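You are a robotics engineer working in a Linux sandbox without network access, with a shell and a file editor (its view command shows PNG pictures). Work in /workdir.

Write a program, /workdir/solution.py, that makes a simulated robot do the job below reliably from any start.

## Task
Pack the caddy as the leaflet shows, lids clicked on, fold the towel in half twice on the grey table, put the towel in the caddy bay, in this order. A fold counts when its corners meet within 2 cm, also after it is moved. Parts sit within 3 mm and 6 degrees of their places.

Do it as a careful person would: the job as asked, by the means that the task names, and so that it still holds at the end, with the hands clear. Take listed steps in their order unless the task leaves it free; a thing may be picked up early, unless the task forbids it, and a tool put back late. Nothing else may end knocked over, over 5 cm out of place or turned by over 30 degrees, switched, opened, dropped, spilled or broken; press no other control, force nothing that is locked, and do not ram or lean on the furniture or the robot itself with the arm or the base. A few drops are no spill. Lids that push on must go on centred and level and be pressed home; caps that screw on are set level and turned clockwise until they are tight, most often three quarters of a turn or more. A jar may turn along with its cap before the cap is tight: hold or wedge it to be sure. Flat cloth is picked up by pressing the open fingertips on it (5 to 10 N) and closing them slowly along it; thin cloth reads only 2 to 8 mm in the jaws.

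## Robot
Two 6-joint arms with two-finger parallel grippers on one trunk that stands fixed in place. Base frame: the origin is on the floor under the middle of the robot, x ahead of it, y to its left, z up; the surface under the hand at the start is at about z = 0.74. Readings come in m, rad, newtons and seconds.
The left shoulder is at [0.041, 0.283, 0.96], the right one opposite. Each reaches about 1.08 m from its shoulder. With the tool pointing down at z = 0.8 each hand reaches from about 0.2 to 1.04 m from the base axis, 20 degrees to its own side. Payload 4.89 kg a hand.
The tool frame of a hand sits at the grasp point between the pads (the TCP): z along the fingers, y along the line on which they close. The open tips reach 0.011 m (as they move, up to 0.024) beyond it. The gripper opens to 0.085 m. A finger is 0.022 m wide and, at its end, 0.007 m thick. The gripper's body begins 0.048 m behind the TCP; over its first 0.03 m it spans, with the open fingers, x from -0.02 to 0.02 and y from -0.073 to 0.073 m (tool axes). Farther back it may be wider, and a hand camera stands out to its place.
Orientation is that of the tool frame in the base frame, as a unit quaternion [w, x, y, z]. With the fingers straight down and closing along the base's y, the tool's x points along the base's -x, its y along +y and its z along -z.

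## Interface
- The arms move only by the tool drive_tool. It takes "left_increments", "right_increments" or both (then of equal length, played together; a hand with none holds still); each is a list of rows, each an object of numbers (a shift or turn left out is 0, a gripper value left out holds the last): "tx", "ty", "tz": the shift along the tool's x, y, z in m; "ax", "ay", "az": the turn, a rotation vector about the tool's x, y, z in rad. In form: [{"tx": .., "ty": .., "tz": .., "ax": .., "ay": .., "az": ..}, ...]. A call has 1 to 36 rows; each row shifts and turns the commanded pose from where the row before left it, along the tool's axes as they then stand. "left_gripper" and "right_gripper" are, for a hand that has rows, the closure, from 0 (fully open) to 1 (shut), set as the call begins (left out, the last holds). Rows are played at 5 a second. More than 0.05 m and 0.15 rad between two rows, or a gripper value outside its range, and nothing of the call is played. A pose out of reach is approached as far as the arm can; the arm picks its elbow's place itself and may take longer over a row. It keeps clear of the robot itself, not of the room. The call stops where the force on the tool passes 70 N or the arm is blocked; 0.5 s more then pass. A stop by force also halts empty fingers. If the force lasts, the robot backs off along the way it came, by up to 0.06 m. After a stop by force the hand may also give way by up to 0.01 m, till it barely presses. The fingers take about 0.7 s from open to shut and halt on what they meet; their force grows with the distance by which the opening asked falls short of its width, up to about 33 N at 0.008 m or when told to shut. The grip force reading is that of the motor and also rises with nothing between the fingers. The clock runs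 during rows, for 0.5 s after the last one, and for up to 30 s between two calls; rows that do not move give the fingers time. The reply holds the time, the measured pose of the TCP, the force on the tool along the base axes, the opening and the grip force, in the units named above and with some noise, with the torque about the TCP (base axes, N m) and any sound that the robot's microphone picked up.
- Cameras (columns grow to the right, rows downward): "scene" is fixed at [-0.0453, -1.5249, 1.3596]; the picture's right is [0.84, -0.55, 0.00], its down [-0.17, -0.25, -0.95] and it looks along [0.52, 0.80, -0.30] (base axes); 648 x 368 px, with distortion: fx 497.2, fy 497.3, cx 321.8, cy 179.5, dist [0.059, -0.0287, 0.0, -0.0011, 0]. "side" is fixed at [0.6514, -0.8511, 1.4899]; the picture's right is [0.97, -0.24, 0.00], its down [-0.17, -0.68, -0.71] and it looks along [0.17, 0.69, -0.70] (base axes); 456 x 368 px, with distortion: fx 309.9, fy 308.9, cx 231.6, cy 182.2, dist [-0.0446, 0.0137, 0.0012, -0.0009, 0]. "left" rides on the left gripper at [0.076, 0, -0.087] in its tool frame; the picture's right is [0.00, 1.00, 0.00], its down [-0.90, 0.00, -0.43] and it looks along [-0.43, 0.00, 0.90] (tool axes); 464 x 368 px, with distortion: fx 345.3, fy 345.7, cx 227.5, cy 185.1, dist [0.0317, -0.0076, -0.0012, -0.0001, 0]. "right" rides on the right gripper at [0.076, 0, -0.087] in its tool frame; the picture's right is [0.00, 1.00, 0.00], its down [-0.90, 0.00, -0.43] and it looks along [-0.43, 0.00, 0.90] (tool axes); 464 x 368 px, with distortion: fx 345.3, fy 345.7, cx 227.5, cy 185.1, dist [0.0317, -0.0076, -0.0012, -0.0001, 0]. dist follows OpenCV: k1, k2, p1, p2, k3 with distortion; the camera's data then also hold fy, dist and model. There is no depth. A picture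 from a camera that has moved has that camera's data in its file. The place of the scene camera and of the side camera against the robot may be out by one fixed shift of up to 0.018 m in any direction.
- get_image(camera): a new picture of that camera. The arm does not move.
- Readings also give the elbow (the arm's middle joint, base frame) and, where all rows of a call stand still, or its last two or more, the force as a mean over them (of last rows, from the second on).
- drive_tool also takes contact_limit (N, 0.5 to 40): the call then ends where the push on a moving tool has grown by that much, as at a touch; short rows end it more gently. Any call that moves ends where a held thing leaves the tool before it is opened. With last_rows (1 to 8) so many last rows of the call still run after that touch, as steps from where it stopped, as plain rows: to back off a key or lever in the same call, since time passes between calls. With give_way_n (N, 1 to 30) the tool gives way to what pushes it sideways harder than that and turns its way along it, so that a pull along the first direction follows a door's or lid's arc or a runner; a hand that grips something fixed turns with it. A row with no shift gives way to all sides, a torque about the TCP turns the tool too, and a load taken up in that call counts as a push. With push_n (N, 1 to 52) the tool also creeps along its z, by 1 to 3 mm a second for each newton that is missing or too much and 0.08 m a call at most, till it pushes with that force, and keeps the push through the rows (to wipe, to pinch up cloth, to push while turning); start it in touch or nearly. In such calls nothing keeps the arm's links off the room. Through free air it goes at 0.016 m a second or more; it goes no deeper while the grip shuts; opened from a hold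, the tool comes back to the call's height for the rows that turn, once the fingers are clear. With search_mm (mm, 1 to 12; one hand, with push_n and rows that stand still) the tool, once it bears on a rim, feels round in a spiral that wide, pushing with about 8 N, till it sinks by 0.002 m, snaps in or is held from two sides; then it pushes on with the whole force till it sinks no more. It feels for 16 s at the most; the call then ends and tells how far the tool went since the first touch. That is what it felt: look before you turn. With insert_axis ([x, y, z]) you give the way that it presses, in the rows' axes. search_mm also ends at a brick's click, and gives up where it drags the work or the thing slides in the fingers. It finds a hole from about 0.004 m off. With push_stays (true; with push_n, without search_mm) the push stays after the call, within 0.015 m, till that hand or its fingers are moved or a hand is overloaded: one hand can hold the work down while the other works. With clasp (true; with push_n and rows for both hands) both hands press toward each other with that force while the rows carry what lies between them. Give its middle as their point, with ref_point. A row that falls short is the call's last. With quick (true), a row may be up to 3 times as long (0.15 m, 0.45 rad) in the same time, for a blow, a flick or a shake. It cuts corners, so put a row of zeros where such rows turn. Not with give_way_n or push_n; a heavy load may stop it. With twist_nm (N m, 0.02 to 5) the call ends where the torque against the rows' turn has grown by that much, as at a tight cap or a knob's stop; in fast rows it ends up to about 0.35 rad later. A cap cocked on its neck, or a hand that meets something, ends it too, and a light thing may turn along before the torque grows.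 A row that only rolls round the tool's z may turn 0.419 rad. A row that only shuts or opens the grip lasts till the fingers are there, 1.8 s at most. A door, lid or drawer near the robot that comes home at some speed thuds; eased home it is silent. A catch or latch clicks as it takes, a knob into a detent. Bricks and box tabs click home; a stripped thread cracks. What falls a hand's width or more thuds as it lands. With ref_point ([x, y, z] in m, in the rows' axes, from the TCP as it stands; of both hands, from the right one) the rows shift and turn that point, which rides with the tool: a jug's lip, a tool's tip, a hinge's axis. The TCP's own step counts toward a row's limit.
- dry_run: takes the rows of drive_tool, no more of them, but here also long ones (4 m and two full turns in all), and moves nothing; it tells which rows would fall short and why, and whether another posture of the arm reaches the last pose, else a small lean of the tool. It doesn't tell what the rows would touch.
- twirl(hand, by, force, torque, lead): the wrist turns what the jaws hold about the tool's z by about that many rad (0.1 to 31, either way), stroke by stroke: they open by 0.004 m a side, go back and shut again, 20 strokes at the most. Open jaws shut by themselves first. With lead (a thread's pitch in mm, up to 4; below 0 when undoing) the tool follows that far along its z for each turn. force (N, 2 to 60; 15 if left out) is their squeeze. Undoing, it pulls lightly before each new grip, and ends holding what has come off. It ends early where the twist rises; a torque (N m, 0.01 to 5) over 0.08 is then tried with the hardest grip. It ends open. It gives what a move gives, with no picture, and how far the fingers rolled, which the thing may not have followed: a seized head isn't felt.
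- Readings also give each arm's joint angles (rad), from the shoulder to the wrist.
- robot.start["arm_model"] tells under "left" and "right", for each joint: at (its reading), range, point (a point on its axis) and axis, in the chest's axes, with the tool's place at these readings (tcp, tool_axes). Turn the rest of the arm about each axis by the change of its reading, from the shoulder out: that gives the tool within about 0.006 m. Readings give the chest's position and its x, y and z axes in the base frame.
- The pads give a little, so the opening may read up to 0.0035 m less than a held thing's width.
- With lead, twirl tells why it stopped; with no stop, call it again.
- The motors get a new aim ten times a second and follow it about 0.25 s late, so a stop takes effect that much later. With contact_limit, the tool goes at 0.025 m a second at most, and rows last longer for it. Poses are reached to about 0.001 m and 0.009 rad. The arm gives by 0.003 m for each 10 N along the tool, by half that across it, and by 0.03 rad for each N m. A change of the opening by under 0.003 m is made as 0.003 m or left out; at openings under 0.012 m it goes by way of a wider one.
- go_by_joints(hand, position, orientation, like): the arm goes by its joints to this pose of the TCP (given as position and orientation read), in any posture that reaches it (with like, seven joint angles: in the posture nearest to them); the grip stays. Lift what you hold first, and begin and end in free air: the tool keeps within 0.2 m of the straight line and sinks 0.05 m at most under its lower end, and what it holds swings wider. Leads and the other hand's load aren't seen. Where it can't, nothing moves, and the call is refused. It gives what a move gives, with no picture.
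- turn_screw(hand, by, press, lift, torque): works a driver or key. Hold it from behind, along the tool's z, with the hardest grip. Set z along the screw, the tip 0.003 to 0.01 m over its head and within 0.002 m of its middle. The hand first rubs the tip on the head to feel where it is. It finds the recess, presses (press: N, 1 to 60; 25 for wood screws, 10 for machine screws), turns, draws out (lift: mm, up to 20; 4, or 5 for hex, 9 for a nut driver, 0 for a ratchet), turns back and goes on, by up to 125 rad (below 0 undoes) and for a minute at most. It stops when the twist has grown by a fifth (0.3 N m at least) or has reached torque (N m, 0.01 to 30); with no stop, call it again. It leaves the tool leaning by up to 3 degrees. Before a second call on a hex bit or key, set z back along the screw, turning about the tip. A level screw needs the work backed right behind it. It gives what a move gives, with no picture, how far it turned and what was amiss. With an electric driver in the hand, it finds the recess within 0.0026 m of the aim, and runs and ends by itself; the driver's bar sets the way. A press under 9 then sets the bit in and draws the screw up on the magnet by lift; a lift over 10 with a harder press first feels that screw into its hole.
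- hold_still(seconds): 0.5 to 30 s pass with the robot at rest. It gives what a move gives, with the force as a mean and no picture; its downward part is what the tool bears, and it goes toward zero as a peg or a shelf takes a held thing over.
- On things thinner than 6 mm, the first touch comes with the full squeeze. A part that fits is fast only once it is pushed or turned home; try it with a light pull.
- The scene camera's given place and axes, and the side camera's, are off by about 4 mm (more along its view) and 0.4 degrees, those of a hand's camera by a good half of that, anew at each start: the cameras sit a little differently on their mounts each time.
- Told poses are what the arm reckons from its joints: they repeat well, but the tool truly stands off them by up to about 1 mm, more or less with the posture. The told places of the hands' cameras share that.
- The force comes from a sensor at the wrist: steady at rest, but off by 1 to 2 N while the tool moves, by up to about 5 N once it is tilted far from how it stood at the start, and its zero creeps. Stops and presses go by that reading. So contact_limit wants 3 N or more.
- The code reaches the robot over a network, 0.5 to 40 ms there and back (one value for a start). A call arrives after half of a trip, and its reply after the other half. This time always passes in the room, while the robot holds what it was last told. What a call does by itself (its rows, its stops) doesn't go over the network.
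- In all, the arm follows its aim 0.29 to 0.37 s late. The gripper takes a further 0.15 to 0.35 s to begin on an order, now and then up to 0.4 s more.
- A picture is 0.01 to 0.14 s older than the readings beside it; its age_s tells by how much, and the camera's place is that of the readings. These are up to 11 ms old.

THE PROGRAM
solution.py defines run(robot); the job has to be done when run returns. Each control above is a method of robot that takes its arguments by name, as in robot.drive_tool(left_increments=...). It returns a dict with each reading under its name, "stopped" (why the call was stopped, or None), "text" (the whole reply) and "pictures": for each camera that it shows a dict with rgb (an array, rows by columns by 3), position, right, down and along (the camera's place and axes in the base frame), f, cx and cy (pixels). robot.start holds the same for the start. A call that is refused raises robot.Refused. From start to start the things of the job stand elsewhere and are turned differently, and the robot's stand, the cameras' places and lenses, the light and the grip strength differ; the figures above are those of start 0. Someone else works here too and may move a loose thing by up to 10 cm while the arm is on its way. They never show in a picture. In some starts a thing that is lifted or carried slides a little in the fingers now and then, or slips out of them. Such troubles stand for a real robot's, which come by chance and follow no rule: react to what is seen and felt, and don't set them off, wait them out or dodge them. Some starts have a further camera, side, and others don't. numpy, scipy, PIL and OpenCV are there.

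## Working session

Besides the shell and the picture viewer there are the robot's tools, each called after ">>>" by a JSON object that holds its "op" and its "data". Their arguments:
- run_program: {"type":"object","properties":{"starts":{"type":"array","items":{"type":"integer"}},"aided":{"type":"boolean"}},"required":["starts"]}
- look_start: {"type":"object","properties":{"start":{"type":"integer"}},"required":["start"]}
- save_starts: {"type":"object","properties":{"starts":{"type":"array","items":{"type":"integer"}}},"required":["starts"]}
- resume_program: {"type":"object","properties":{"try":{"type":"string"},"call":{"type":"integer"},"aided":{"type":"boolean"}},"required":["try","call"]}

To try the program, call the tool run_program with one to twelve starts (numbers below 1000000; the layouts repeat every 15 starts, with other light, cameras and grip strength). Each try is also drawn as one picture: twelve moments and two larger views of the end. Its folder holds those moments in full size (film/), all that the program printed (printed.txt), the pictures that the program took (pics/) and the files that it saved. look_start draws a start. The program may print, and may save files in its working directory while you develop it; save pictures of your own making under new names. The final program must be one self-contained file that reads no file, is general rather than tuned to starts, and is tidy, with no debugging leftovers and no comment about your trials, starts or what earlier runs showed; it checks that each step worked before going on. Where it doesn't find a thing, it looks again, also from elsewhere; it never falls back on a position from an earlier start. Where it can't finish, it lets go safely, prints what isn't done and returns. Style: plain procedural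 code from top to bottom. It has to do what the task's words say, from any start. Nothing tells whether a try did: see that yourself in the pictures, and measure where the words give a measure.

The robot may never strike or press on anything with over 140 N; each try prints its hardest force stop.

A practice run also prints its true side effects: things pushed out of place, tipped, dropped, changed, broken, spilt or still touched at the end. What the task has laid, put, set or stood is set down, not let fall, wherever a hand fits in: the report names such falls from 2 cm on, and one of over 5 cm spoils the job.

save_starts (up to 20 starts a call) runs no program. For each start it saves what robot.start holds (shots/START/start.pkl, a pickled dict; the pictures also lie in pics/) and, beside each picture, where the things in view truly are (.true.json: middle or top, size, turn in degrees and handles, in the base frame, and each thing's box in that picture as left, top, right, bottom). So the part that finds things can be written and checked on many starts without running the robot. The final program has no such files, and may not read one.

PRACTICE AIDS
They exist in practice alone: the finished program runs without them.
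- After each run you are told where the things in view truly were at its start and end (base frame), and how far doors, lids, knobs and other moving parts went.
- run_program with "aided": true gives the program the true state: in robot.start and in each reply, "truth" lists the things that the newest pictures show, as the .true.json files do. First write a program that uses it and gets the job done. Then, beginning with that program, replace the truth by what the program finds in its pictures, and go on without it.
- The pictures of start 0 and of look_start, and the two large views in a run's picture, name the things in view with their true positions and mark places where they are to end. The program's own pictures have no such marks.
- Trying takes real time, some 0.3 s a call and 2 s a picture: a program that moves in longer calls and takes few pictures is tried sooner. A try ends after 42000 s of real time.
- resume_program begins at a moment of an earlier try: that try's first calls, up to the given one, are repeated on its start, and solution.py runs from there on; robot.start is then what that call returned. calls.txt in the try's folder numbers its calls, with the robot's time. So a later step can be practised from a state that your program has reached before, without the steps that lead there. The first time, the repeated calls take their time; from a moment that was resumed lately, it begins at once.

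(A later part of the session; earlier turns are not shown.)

```bash
cd /workdir; mkdir -p v; python3 - <<'E'
import pickle, json, numpy as np, cv2
for i in range(15):
    s=pickle.load(open(f'shots/{i}/start.pkl','rb'))
    print('==',i,list(s['pictures']), s['left_position'],s['right_position'],s['chest position'], s['left_orientation'])
    for c,p in s['pictures'].items(): print('   ',c,p['position'],p['along'],p['rgb'].shape,p['f'])
    t=json.load(open(f'shots/{i}/pics/000_scene.true.json'))['things']
    o=''
    for x in t:
        n=x['name']
        if n=='towel': print('    towel',x['centre'],x['own_corners'],x['lies_open'],x['top_z'])
        elif n in('grey table','caddy bay'): print('   ',n,x['top'],x['size'],x['yaw'])
        elif 'caddy' in n and 'div' not in n or 'stop' in n: print('   ',n,x['centre'],x['size'],x['yaw'])
        elif 'div' in n: o+=f" div{x['centre'][:2]}{x['yaw']}"
        else: o+=f" {n[:3]}{x['centre'][:2]}"
    print('   ',o)
E
```

```text
== 0 ['scene', 'right', 'left', 'side'] [0.5794, 0.2137, 1.0612] [0.6824, -0.382, 1.0368] [-0.0001, -0.0, 0.96] [0.001, 0.0, 1.0, 0.0]
    scene [-0.0453 -1.5249  1.3596] [ 0.5215  0.7974 -0.3035] (368, 648, 3) 497.2
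    right [ 0.607  -0.3824  1.1229] [ 4.310e-01  8.000e-04 -9.024e-01] (368, 464, 3) 345.3
    left [0.5034 0.2144 1.146 ] [ 4.302e-01 -2.000e-04 -9.027e-01] (368, 464, 3) 345.3
    side [ 0.6514 -0.8511  1.4899] [ 0.1694  0.6905 -0.7032] (368, 456, 3) 309.9
    training caddy [0.761, -0.401, 0.77] [0.331, 0.262, 0.06] -96.0
    black stopwatch [0.979, -0.491, 0.75] [0.049, 0.064, 0.02] 51.0
    towel [0.829, 0.267, 0.755] [[0.889, 0.351, 0.743], [0.908, 0.199, 0.743], [0.805, 0.199, 0.796], [0.671, 0.371, 0.743]] 0.42 0.796
    grey table [0.945, -0.125, 0.74] [1.23, 0.68] -90.0
    caddy bay [0.73, -0.37, 0.744] [0.264, 0.182] -96.0
     div[0.965, -0.324]-90.0 div[0.965, -0.36]-90.0 div[0.965, -0.396]-90.0 spo[0.974, -0.049] spo[0.888, 0.075] spo[0.688, -0.097] spo[0.865, -0.153] bot[0.695, 0.067] bot[0.953, -0.162] bot[0.793, 0.036] bot[0.786, -0.068]
== 1 ['scene', 'right', 'left', 'side'] [0.6512, 0.1661, 1.0125] [0.6579, -0.3978, 1.0318] [-0.0, -0.0, 0.9601] [0.0, 0.001, 1.0, 0.001]
    scene [ 0.6103 -1.1285  1.1315] [ 0.2656  0.9085 -0.3225] (368, 648, 3) 497.2
    right [ 0.5825 -0.3976  1.1184] [ 4.302e-01 -3.000e-04 -9.027e-01] (368, 464, 3) 345.3
    left [0.5748 0.1657 1.0976] [ 4.291e-01 -1.000e-04 -9.032e-01] (368, 464, 3) 345.3
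    side [ 1.0993 -0.9428  1.4726] [-0.312   0.6563 -0.687 ] (368, 456, 3) 322.3
    training caddy [0.761, -0.446, 0.77] [0.331, 0.262, 0.06] -94.0
    black stopwatch [0.991, -0.564, 0.75] [0.049, 0.064, 0.02] 61.0
    towel [0.798, 0.245, 0.756] [[0.873, 0.335, 0.746], [0.881, 0.179, 0.743], [0.746, 0.131, 0.762], [0.642, 0.351, 0.743]] 0.42 0.799
    grey table [0.945, -0.175, 0.74] [1.23, 0.68] -90.0
    caddy bay [0.73, -0.416, 0.744] [0.264, 0.182] -94.0
     div[0.965, -0.374]-90.0 div[0.965, -0.41]-90.0 div[0.965, -0.446]-90.0 spo[1.068, 0.045] spo[1.016, -0.297] spo[0.755, 0.022] spo[0.969, -0.03] bot[0.688, -0.177] bot[0.868, -0.135] bot[0.775, -0.079] bot[0.83, -0.22]
== 2 ['scene', 'right', 'left', 'side'] [0.5502, 0.1029, 1.0439] [0.682, -0.3637, 1.0255] [-0.0002, -0.0002, 0.9599] [-0.001, 0.001, 1.0, 0.0]
    scene [ 0.2291 -0.9234  1.1406] [ 0.6191  0.7104 -0.3346] (368, 648, 3) 497.2
    right [ 0.6068 -0.3637  1.1123] [ 0.431   0.     -0.9023] (368, 464, 3) 345.3
    left [0.4742 0.1038 1.1287] [ 4.296e-01 -8.000e-04 -9.030e-01] (368, 464, 3) 345.3
    side [0.5962 0.6057 1.5808] [ 0.2539 -0.6283 -0.7353] (368, 456, 3) 361.0
    training caddy [0.769, -0.433, 0.77] [0.331, 0.262, 0.06] -94.0
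    black stopwatch [0.969, -0.593, 0.75] [0.049, 0.064, 0.02] -96.0
    towel [0.854, 0.268, 0.756] [[0.921, 0.364, 0.743], [0.934, 0.206, 0.743], [0.834, 0.229, 0.787], [0.688, 0.36, 0.743]] 0.41 0.796
    grey table [0.945, -0.125, 0.74] [1.23, 0.68] -90.0
    caddy bay [0.737, -0.403, 0.744] [0.264, 0.182] -94.0
     div[0.965, -0.324]-90.0 div[0.965, -0.36]-90.0 div[0.965, -0.396]-90.0 spo[0.823, 0.06] spo[0.989, -0.078] spo[0.656, -0.039] spo[1.054, 0.056] bot[0.668, 0.046] bot[0.77, -0.057] bot[0.918, -0.17] bot[0.69, -0.134]
== 3 ['scene', 'right', 'left', 'side'] [0.5491, 0.1111, 1.0021] [0.7234, -0.3456, 1.0094] [-0.0, -0.0, 0.9601] [0.0, 0.0, 1.0, 0.0]
    scene [ 0.399  -1.0638  1.1759] [ 0.4507  0.8104 -0.3743] (368, 648, 3) 489.7
    right [ 0.6475 -0.3462  1.0958] [ 4.312e-01 -6.000e-04 -9.022e-01] (368, 464, 3) 345.3
    left [0.4744 0.1108 1.0867] [ 4.314e-01 -9.000e-04 -9.022e-01] (368, 464, 3) 345.3
    side [1.0754 0.9199 1.6635] [-0.2156 -0.7535 -0.6211] (368, 456, 3) 475.7
    training caddy [0.77, -0.474, 0.77] [0.331, 0.262, 0.06] -87.0
    black stopwatch [0.973, -0.537, 0.75] [0.049, 0.064, 0.02] 8.0
    towel [0.816, 0.233, 0.756] [[0.888, 0.33, 0.744], [0.895, 0.172, 0.743], [0.808, 0.181, 0.785], [0.65, 0.316, 0.743]] 0.4 0.793
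    grey table [0.945, -0.175, 0.74] [1.23, 0.68] -90.0
    caddy bay [0.735, -0.448, 0.744] [0.264, 0.182] -87.0
     div[0.965, -0.374]-90.0 div[0.965, -0.41]-90.0 div[0.965, -0.446]-90.0 spo[0.858, -0.23] spo[1.034, 0.133] spo[0.951, -0.067] spo[0.956, -0.201] bot[0.831, -0.035] bot[0.725, -0.146] bot[0.737, -0.227] bot[0.691, -0.051]
== 4 ['scene', 'right', 'left', 'side'] [0.6407, 0.0877, 0.9899] [0.687, -0.4126, 1.0689] [0.0001, 0.0, 0.9601] [0.0, 0.001, 1.0, 0.0]
    scene [ 0.4373 -1.5154  1.245 ] [ 0.2993  0.9024 -0.3099] (368, 648, 3) 497.2
    right [ 0.6112 -0.4129  1.1555] [ 0.4319  0.001  -0.9019] (368, 464, 3) 345.3
    left [0.5649 0.0884 1.0745] [ 4.306e-01 -6.000e-04 -9.025e-01] (368, 464, 3) 345.3
    side [ 1.0673 -0.9566  1.5668] [-0.2844  0.5929 -0.7534] (368, 456, 3) 310.6
    training caddy [0.77, -0.477, 0.77] [0.331, 0.262, 0.06] -90.0
    black stopwatch [0.9, -0.753, 0.75] [0.049, 0.064, 0.02] -17.0
    towel [0.789, 0.163, 0.756] [[0.856, 0.258, 0.744], [0.876, 0.099, 0.743], [0.751, 0.114, 0.81], [0.619, 0.255, 0.743]] 0.42 0.81
    grey table [0.945, -0.225, 0.74] [1.23, 0.68] -90.0
    caddy bay [0.736, -0.449, 0.744] [0.264, 0.182] -90.0
     div[0.965, -0.424]-90.0 div[0.965, -0.46]-90.0 div[0.965, -0.496]-90.0 spo[0.914, -0.262] spo[0.927, 0.035] spo[1.006, -0.258] spo[0.946, -0.065] bot[0.69, -0.228] bot[0.664, -0.039] bot[0.849, -0.073] bot[0.798, -0.201]
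== 5 ['scene', 'right', 'left', 'side'] [0.5391, 0.1542, 1.0357] [0.5445, -0.2524, 1.0719] [0.0001, 0.0, 0.9601] [0.0, 0.0, 1.0, 0.0]
    scene [0.1874 0.6564 1.1093] [ 0.6795 -0.688  -0.2547] (368, 648, 3) 493.6
    right [ 0.4693 -0.2527  1.1588] [ 4.291e-01 -6.000e-04 -9.033e-01] (368, 464, 3) 345.3
    left [0.4632 0.1549 1.1207] [ 4.291e-01 -7.000e-04 -9.032e-01] (368, 464, 3) 345.3
    side [ 0.7064 -0.8804  1.4907] [ 0.121   0.7096 -0.6942] (368, 456, 3) 306.8
    training caddy [0.775, -0.338, 0.77] [0.331, 0.262, 0.06] -90.0
    black stopwatch [0.81, -0.577, 0.75] [0.049, 0.064, 0.02] 104.0
    towel [0.795, 0.348, 0.756] [[0.863, 0.45, 0.744], [0.872, 0.287, 0.743], [0.744, 0.201, 0.743], [0.622, 0.431, 0.743]] 0.44 0.801
    grey table [0.945, -0.075, 0.74] [1.23, 0.68] -90.0
    caddy bay [0.741, -0.31, 0.744] [0.264, 0.182] -90.0
     div[0.965, -0.274]-90.0 div[0.965, -0.31]-90.0 div[0.965, -0.346]-90.0 spo[0.992, -0.093] spo[0.966, 0.038] spo[0.867, -0.088] spo[0.706, -0.121] bot[0.917, 0.169] bot[0.67, 0.022] bot[0.837, 0.047] bot[0.78, -0.032]
== 6 ['scene', 'right', 'left', 'side'] [0.6326, 0.1815, 1.0535] [0.6169, -0.3499, 1.0395] [0.0002, -0.0, 0.9601] [0.0, 0.0, 1.0, -0.001]
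    scene [ 0.1771 -0.861   1.2337] [ 0.6371  0.6636 -0.392 ] (368, 648, 3) 497.2
    right [ 0.5409 -0.3497  1.1261] [ 4.305e-01 -4.000e-04 -9.026e-01] (368, 464, 3) 345.3
    left [0.5567 0.1811 1.1389] [ 0.431  -0.0012 -0.9023] (368, 464, 3) 345.3
    side [ 1.0119 -0.7435  1.6457] [-0.2386  0.5266 -0.8159] (368, 456, 3) 294.2
    training caddy [0.772, -0.348, 0.77] [0.331, 0.262, 0.06] -94.0
    black stopwatch [0.953, -0.59, 0.75] [0.049, 0.064, 0.02] -3.0
    towel [0.806, 0.329, 0.756] [[0.876, 0.424, 0.743], [0.89, 0.267, 0.742], [0.762, 0.206, 0.76], [0.639, 0.424, 0.743]] 0.43 0.797
    grey table [0.945, -0.075, 0.74] [1.23, 0.68] -90.0
    caddy bay [0.74, -0.318, 0.744] [0.264, 0.182] -94.0
     div[0.965, -0.274]-90.0 div[0.965, -0.31]-90.0 div[0.965, -0.346]-90.0 spo[1.012, 0.07] spo[0.914, -0.092] spo[0.979, -0.201] spo[0.688, 0.011] bot[0.724, 0.114] bot[0.793, -0.117] bot[0.775, -0.014] bot[0.676, -0.087]
== 7 ['scene', 'right', 'left', 'side'] [0.5478, 0.1174, 1.0023] [0.5998, -0.4066, 0.9914] [0.0, 0.0002, 0.9602] [0.0, 0.0, 1.0, 0.0]
    scene [ 0.5987 -1.0964  1.267 ] [ 0.2744  0.8643 -0.4215] (368, 648, 3) 497.2
    right [ 0.5242 -0.4073  1.0781] [ 0.4269  0.0014 -0.9043] (368, 464, 3) 345.3
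    left [0.4728 0.1177 1.0868] [ 4.281e-01  4.000e-04 -9.038e-01] (368, 464, 3) 345.3
    side [ 0.5106 -1.054   1.9241] [ 0.2776  0.6043 -0.7469] (368, 456, 3) 453.8
    training caddy [0.775, -0.387, 0.77] [0.331, 0.262, 0.06] -90.0
    black stopwatch [0.981, -0.551, 0.75] [0.049, 0.064, 0.02] 24.0
    towel [0.804, 0.278, 0.756] [[0.889, 0.358, 0.743], [0.885, 0.196, 0.743], [0.785, 0.249, 0.786], [0.656, 0.398, 0.743]] 0.39 0.798
    grey table [0.945, -0.125, 0.74] [1.23, 0.68] -90.0
    caddy bay [0.741, -0.36, 0.744] [0.264, 0.182] -90.0
     div[0.965, -0.324]-90.0 div[0.965, -0.36]-90.0 div[0.965, -0.396]-90.0 spo[0.862, -0.067] spo[0.851, 0.055] spo[0.785, -0.167] spo[1.007, -0.167] bot[0.705, -0.159] bot[0.972, -0.04] bot[0.725, 0.085] bot[0.721, -0.075]
== 8 ['scene', 'right', 'left', 'side'] [0.5515, 0.099, 1.0218] [0.6041, -0.4227, 0.9885] [-0.0002, 0.0001, 0.9599] [0.0, 0.0, 1.0, 0.0]
    scene [ 0.1069 -0.929   1.1826] [ 0.707   0.6218 -0.3368] (368, 648, 3) 497.2
    right [ 0.5285 -0.4222  1.075 ] [ 0.432  -0.0019 -0.9019] (368, 464, 3) 345.3
    left [0.4751 0.0986 1.1067] [ 4.312e-01  1.000e-04 -9.023e-01] (368, 464, 3) 345.3
    side [ 0.578  -0.8231  1.6947] [ 0.2883  0.5335 -0.7952] (368, 456, 3) 332.0
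    training caddy [0.758, -0.419, 0.77] [0.331, 0.262, 0.06] -94.0
    black stopwatch [0.969, -0.577, 0.75] [0.049, 0.064, 0.02] -159.0
    towel [0.79, 0.216, 0.757] [[0.853, 0.314, 0.743], [0.873, 0.16, 0.742], [0.771, 0.123, 0.783], [0.618, 0.298, 0.743]] 0.41 0.797
    grey table [0.945, -0.175, 0.74] [1.23, 0.68] -90.0
    caddy bay [0.726, -0.389, 0.744] [0.264, 0.182] -94.0
     div[0.965, -0.374]-90.0 div[0.965, -0.41]-90.0 div[0.965, -0.446]-90.0 spo[1.054, -0.116] spo[0.78, -0.167] spo[0.988, -0.225] spo[0.814, 0.048] bot[1.032, -0.007] bot[0.912, -0.074] bot[0.712, -0.088] bot[0.657, -0.198]
== 9 ['scene', 'right', 'left', 'side'] [0.5589, 0.0343, 1.0852] [0.5023, -0.4331, 1.0214] [-0.0, 0.0, 0.9601] [0.0, -0.001, 1.0, 0.0]
    scene [ 0.2293 -1.4244  1.3912] [ 0.4036  0.8197 -0.4065] (368, 648, 3) 497.2
    right [ 0.4269 -0.4329  1.1082] [ 4.303e-01 -8.000e-04 -9.028e-01] (368, 464, 3) 345.3
    left [0.4831 0.0348 1.1706] [ 4.295e-01 -8.000e-04 -9.031e-01] (368, 464, 3) 345.3
    side [ 0.5279 -0.8189  1.7292] [ 0.2871  0.483  -0.8272] (368, 456, 3) 313.9
    training caddy [0.75, -0.524, 0.77] [0.331, 0.262, 0.06] -89.0
    black stopwatch [0.886, -0.768, 0.75] [0.049, 0.064, 0.02] 74.0
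    towel [0.788, 0.179, 0.757] [[0.855, 0.273, 0.744], [0.87, 0.116, 0.742], [0.766, 0.089, 0.79], [0.622, 0.268, 0.743]] 0.41 0.795
    caddy bay [0.716, -0.497, 0.744] [0.264, 0.182] -89.0
     div[0.965, -0.424]-90.0 div[0.965, -0.46]-90.0 div[0.965, -0.496]-90.0 spo[0.857, -0.064] spo[0.923, -0.272] spo[0.995, -0.119] spo[1.016, 0.011] bot[0.723, -0.012] bot[0.73, -0.138] bot[0.823, -0.276] bot[0.652, -0.223]
== 10 ['scene', 'right', 'left', 'side'] [0.6863, 0.312, 0.9845] [0.376, -0.631, 1.0718] [-0.0002, -0.0, 0.9602] [0.0, 0.001, 1.0, 0.0]
    scene [ 0.562  -1.0802  1.3519] [ 0.1435  0.8688 -0.4738] (368, 648, 3) 485.4
    right [ 0.3006 -0.6307  1.1587] [ 4.295e-01  7.000e-04 -9.030e-01] (368, 464, 3) 345.3
    left [0.6099 0.3119 1.0695] [ 4.304e-01  7.000e-04 -9.027e-01] (368, 464, 3) 345.3
    side [ 0.2582 -1.2313  2.2856] [ 0.3126  0.582  -0.7507] (368, 456, 3) 475.7
    training caddy [0.764, -0.369, 0.77] [0.331, 0.262, 0.06] -91.0
    black stopwatch [0.961, -0.438, 0.75] [0.049, 0.064, 0.02] -22.0
    towel [0.797, 0.349, 0.756] [[0.842, 0.454, 0.743], [0.896, 0.293, 0.743], [0.783, 0.316, 0.778], [0.61, 0.401, 0.743]] 0.42 0.796
    grey table [0.945, -0.075, 0.74] [1.23, 0.68] -90.0
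    caddy bay [0.731, -0.341, 0.744] [0.264, 0.182] -91.0
     div[0.965, -0.274]-90.0 div[0.965, -0.31]-90.0 div[0.965, -0.346]-90.0 spo[0.864, -0.087] spo[0.869, 0.178] spo[1.033, 0.131] spo[0.851, 0.008] bot[0.733, -0.129] bot[0.732, 0.019] bot[0.952, -0.117] bot[0.967, 0.042]
== 11 ['scene', 'right', 'left', 'side'] [0.6777, 0.3451, 1.0851] [0.6168, -0.3112, 1.0527] [-0.0001, 0.0001, 0.96] [-0.001, 0.0, 1.0, 0.0]
    scene [ 0.1204 -1.2312  1.3064] [ 0.4985  0.8007 -0.3323] (368, 648, 3) 497.2
    right [ 0.5412 -0.3106  1.1393] [ 0.4311 -0.0018 -0.9023] (368, 464, 3) 345.3
    left [0.6017 0.3447 1.1702] [ 0.4301 -0.0012 -0.9028] (368, 464, 3) 345.3
    side [ 1.1308 -0.6381  1.6581] [-0.3292  0.489  -0.8078] (368, 456, 3) 299.2
    training caddy [0.778, -0.333, 0.77] [0.331, 0.262, 0.06] -88.0
    black stopwatch [0.886, -0.586, 0.75] [0.049, 0.064, 0.02] -71.0
    towel [0.835, 0.397, 0.757] [[0.86, 0.486, 0.743], [0.942, 0.344, 0.746], [0.829, 0.284, 0.783], [0.651, 0.443, 0.743]] 0.4 0.8
    grey table [0.945, -0.025, 0.74] [1.23, 0.68] -90.0
    caddy bay [0.743, -0.307, 0.744] [0.264, 0.182] -88.0
     div[0.965, -0.224]-90.0 div[0.965, -0.26]-90.0 div[0.965, -0.296]-90.0 spo[0.977, -0.112] spo[0.662, 0.051] spo[0.831, 0.045] spo[0.963, 0.119] bot[0.842, 0.18] bot[0.788, -0.094] bot[0.693, 0.184] bot[0.879, -0.054]
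== 12 ['scene', 'right', 'left', 'side'] [0.6657, 0.2512, 1.0295] [0.6508, -0.3345, 0.9963] [0.0, -0.0, 0.96] [0.001, 0.0, 1.0, 0.0]
    scene [ 0.6992 -0.9596  1.3107] [ 0.1115  0.8396 -0.5316] (368, 648, 3) 371.4
    right [ 0.5755 -0.3343  1.0831] [ 0.4286 -0.0011 -0.9035] (368, 464, 3) 345.3
    left [0.589  0.2518 1.1147] [ 0.4307 -0.002  -0.9025] (368, 464, 3) 345.3
    side [ 1.0719 -0.5786  1.7069] [-0.311   0.4149 -0.855 ] (368, 456, 3) 286.3
    training caddy [0.761, -0.395, 0.77] [0.331, 0.262, 0.06] -83.0
    black stopwatch [0.972, -0.38, 0.75] [0.049, 0.064, 0.02] -154.0
    towel [0.858, 0.318, 0.756] [[0.93, 0.416, 0.743], [0.938, 0.257, 0.743], [0.853, 0.263, 0.773], [0.692, 0.411, 0.743]] 0.41 0.794
    grey table [0.945, -0.025, 0.74] [1.23, 0.68] -90.0
    caddy bay [0.724, -0.372, 0.744] [0.264, 0.182] -83.0
     div[0.965, -0.224]-90.0 div[0.965, -0.26]-90.0 div[0.965, -0.296]-90.0 spo[0.725, -0.128] spo[0.799, -0.015] spo[1.038, -0.076] spo[0.92, -0.005] bot[0.878, 0.158] bot[0.732, 0.134] bot[0.675, -0.006] bot[0.897, -0.099]
== 13 ['scene', 'right', 'left', 'side'] [0.5568, 0.0623, 1.053] [0.6134, -0.5011, 1.0539] [0.0002, -0.0001, 0.9598] [0.0, 0.0, 1.0, 0.0]
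    scene [ 0.2815 -1.3984  1.3111] [ 0.446   0.8178 -0.3638] (368, 648, 3) 497.2
    right [ 0.5377 -0.5008  1.1406] [ 4.314e-01 -5.000e-04 -9.022e-01] (368, 464, 3) 345.3
    left [0.4805 0.0621 1.1381] [ 4.309e-01 -6.000e-04 -9.024e-01] (368, 464, 3) 345.3
    side [ 0.6816 -0.9186  1.6055] [ 0.1485  0.6195 -0.7708] (368, 456, 3) 302.9
    training caddy [0.767, -0.477, 0.77] [0.331, 0.262, 0.06] -89.0
    black stopwatch [0.902, -0.708, 0.75] [0.049, 0.064, 0.02] 11.0
    towel [0.823, 0.186, 0.758] [[0.888, 0.278, 0.743], [0.902, 0.121, 0.743], [0.806, 0.122, 0.809], [0.656, 0.267, 0.743]] 0.39 0.809
    grey table [0.945, -0.225, 0.74] [1.23, 0.68] -90.0
    caddy bay [0.732, -0.45, 0.744] [0.264, 0.182] -89.0
     div[0.965, -0.424]-90.0 div[0.965, -0.46]-90.0 div[0.965, -0.496]-90.0 spo[0.904, -0.064] spo[0.861, -0.235] spo[0.701, -0.241] spo[0.947, -0.193] bot[0.777, -0.143] bot[0.98, -0.276] bot[0.669, -0.055] bot[0.802, -0.037]
== 14 ['scene', 'right', 'left', 'side'] [0.5847, 0.2446, 1.0912] [0.6753, -0.3881, 1.0215] [-0.0, 0.0001, 0.9599] [0.001, 0.0, 1.0, 0.0]
    scene [0.3486 0.789  1.2785] [ 0.4642 -0.7805 -0.4188] (368, 648, 3) 497.2
    right [ 0.5998 -0.3882  1.1078] [ 0.4307  0.0013 -0.9025] (368, 464, 3) 345.3
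    left [0.5083 0.2448 1.1759] [ 4.307e-01  5.000e-04 -9.025e-01] (368, 464, 3) 345.3
    side [0.7556 0.982  1.7994] [ 0.0584 -0.7117 -0.7001] (368, 456, 3) 475.7
    training caddy [0.758, -0.336, 0.77] [0.331, 0.262, 0.06] -88.0
    black stopwatch [0.973, -0.443, 0.75] [0.049, 0.064, 0.02] 143.0
    towel [0.798, 0.34, 0.756] [[0.864, 0.443, 0.743], [0.878, 0.291, 0.742], [0.72, 0.184, 0.743], [0.653, 0.434, 0.743]] 0.41 0.798
    grey table [0.945, -0.075, 0.74] [1.23, 0.68] -90.0
    caddy bay [0.723, -0.309, 0.744] [0.264, 0.182] -88.0
     div[0.965, -0.274]-90.0 div[0.965, -0.31]-90.0 div[0.965, -0.346]-90.0 spo[1.017, -0.045] spo[0.73, -0.088] spo[0.828, -0.101] spo[0.698, 0.025] bot[0.998, 0.134] bot[0.965, -0.191] bot[0.908, 0.125] bot[0.823, 0.003]
```

```bash
cd /workdir; cat > mont.py <<'E'
import sys, cv2, numpy as np
def mont(ims, out, cols=3, scale=1.0, labels=None):
    ims=[cv2.imread(i) if isinstance(i,str) else i for i in ims]
    ims=[cv2.resize(i,None,fx=scale,fy=scale,interpolation=cv2.INTER_CUBIC if scale>1 else cv2.INTER_AREA) for i in ims]
    ims=[cv2.cvtColor(i,cv2.COLOR_GRAY2BGR) if i.ndim==2 else i for i in ims]
    h=max(i.shape[0] for i in ims); w=max(i.shape[1] for i in ims)
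    rows=(len(ims)+cols-1)//cols
    M=np.zeros((rows*h,cols*w,3),np.uint8)
    for k,i in enumerate(ims):
        i=i.copy()
        if labels: cv2.putText(i,str(labels[k]),(4,14),cv2.FONT_HERSHEY_SIMPLEX,0.5,(0,255,255),1,cv2.LINE_AA)
        M[k//cols*h:k//cols*h+i.shape[0],k%cols*w:k%cols*w+i.shape[1]]=i
    cv2.imwrite(out,M)
if __name__=='__main__':
    f=sys.argv[4:]
    mont(f,sys.argv[1],int(sys.argv[2]),float(sys.argv[3]),[ '/'.join(x.split('/')[-3::2]) for x in f])
E
python3 mont.py v/a.png 3 1 shots/{0..8}/pics/000_scene.png; python3 mont.py v/b.png 4 1 shots/{0..11}/pics/000_side.png;  python3 mont.py v/c.png 4 1 shots/{0..11}/pics/000_left.png; python3 mont.py v/d.png 4 1 shots/{0..11}/pics/000_right.png
```

```text
(no output)
```

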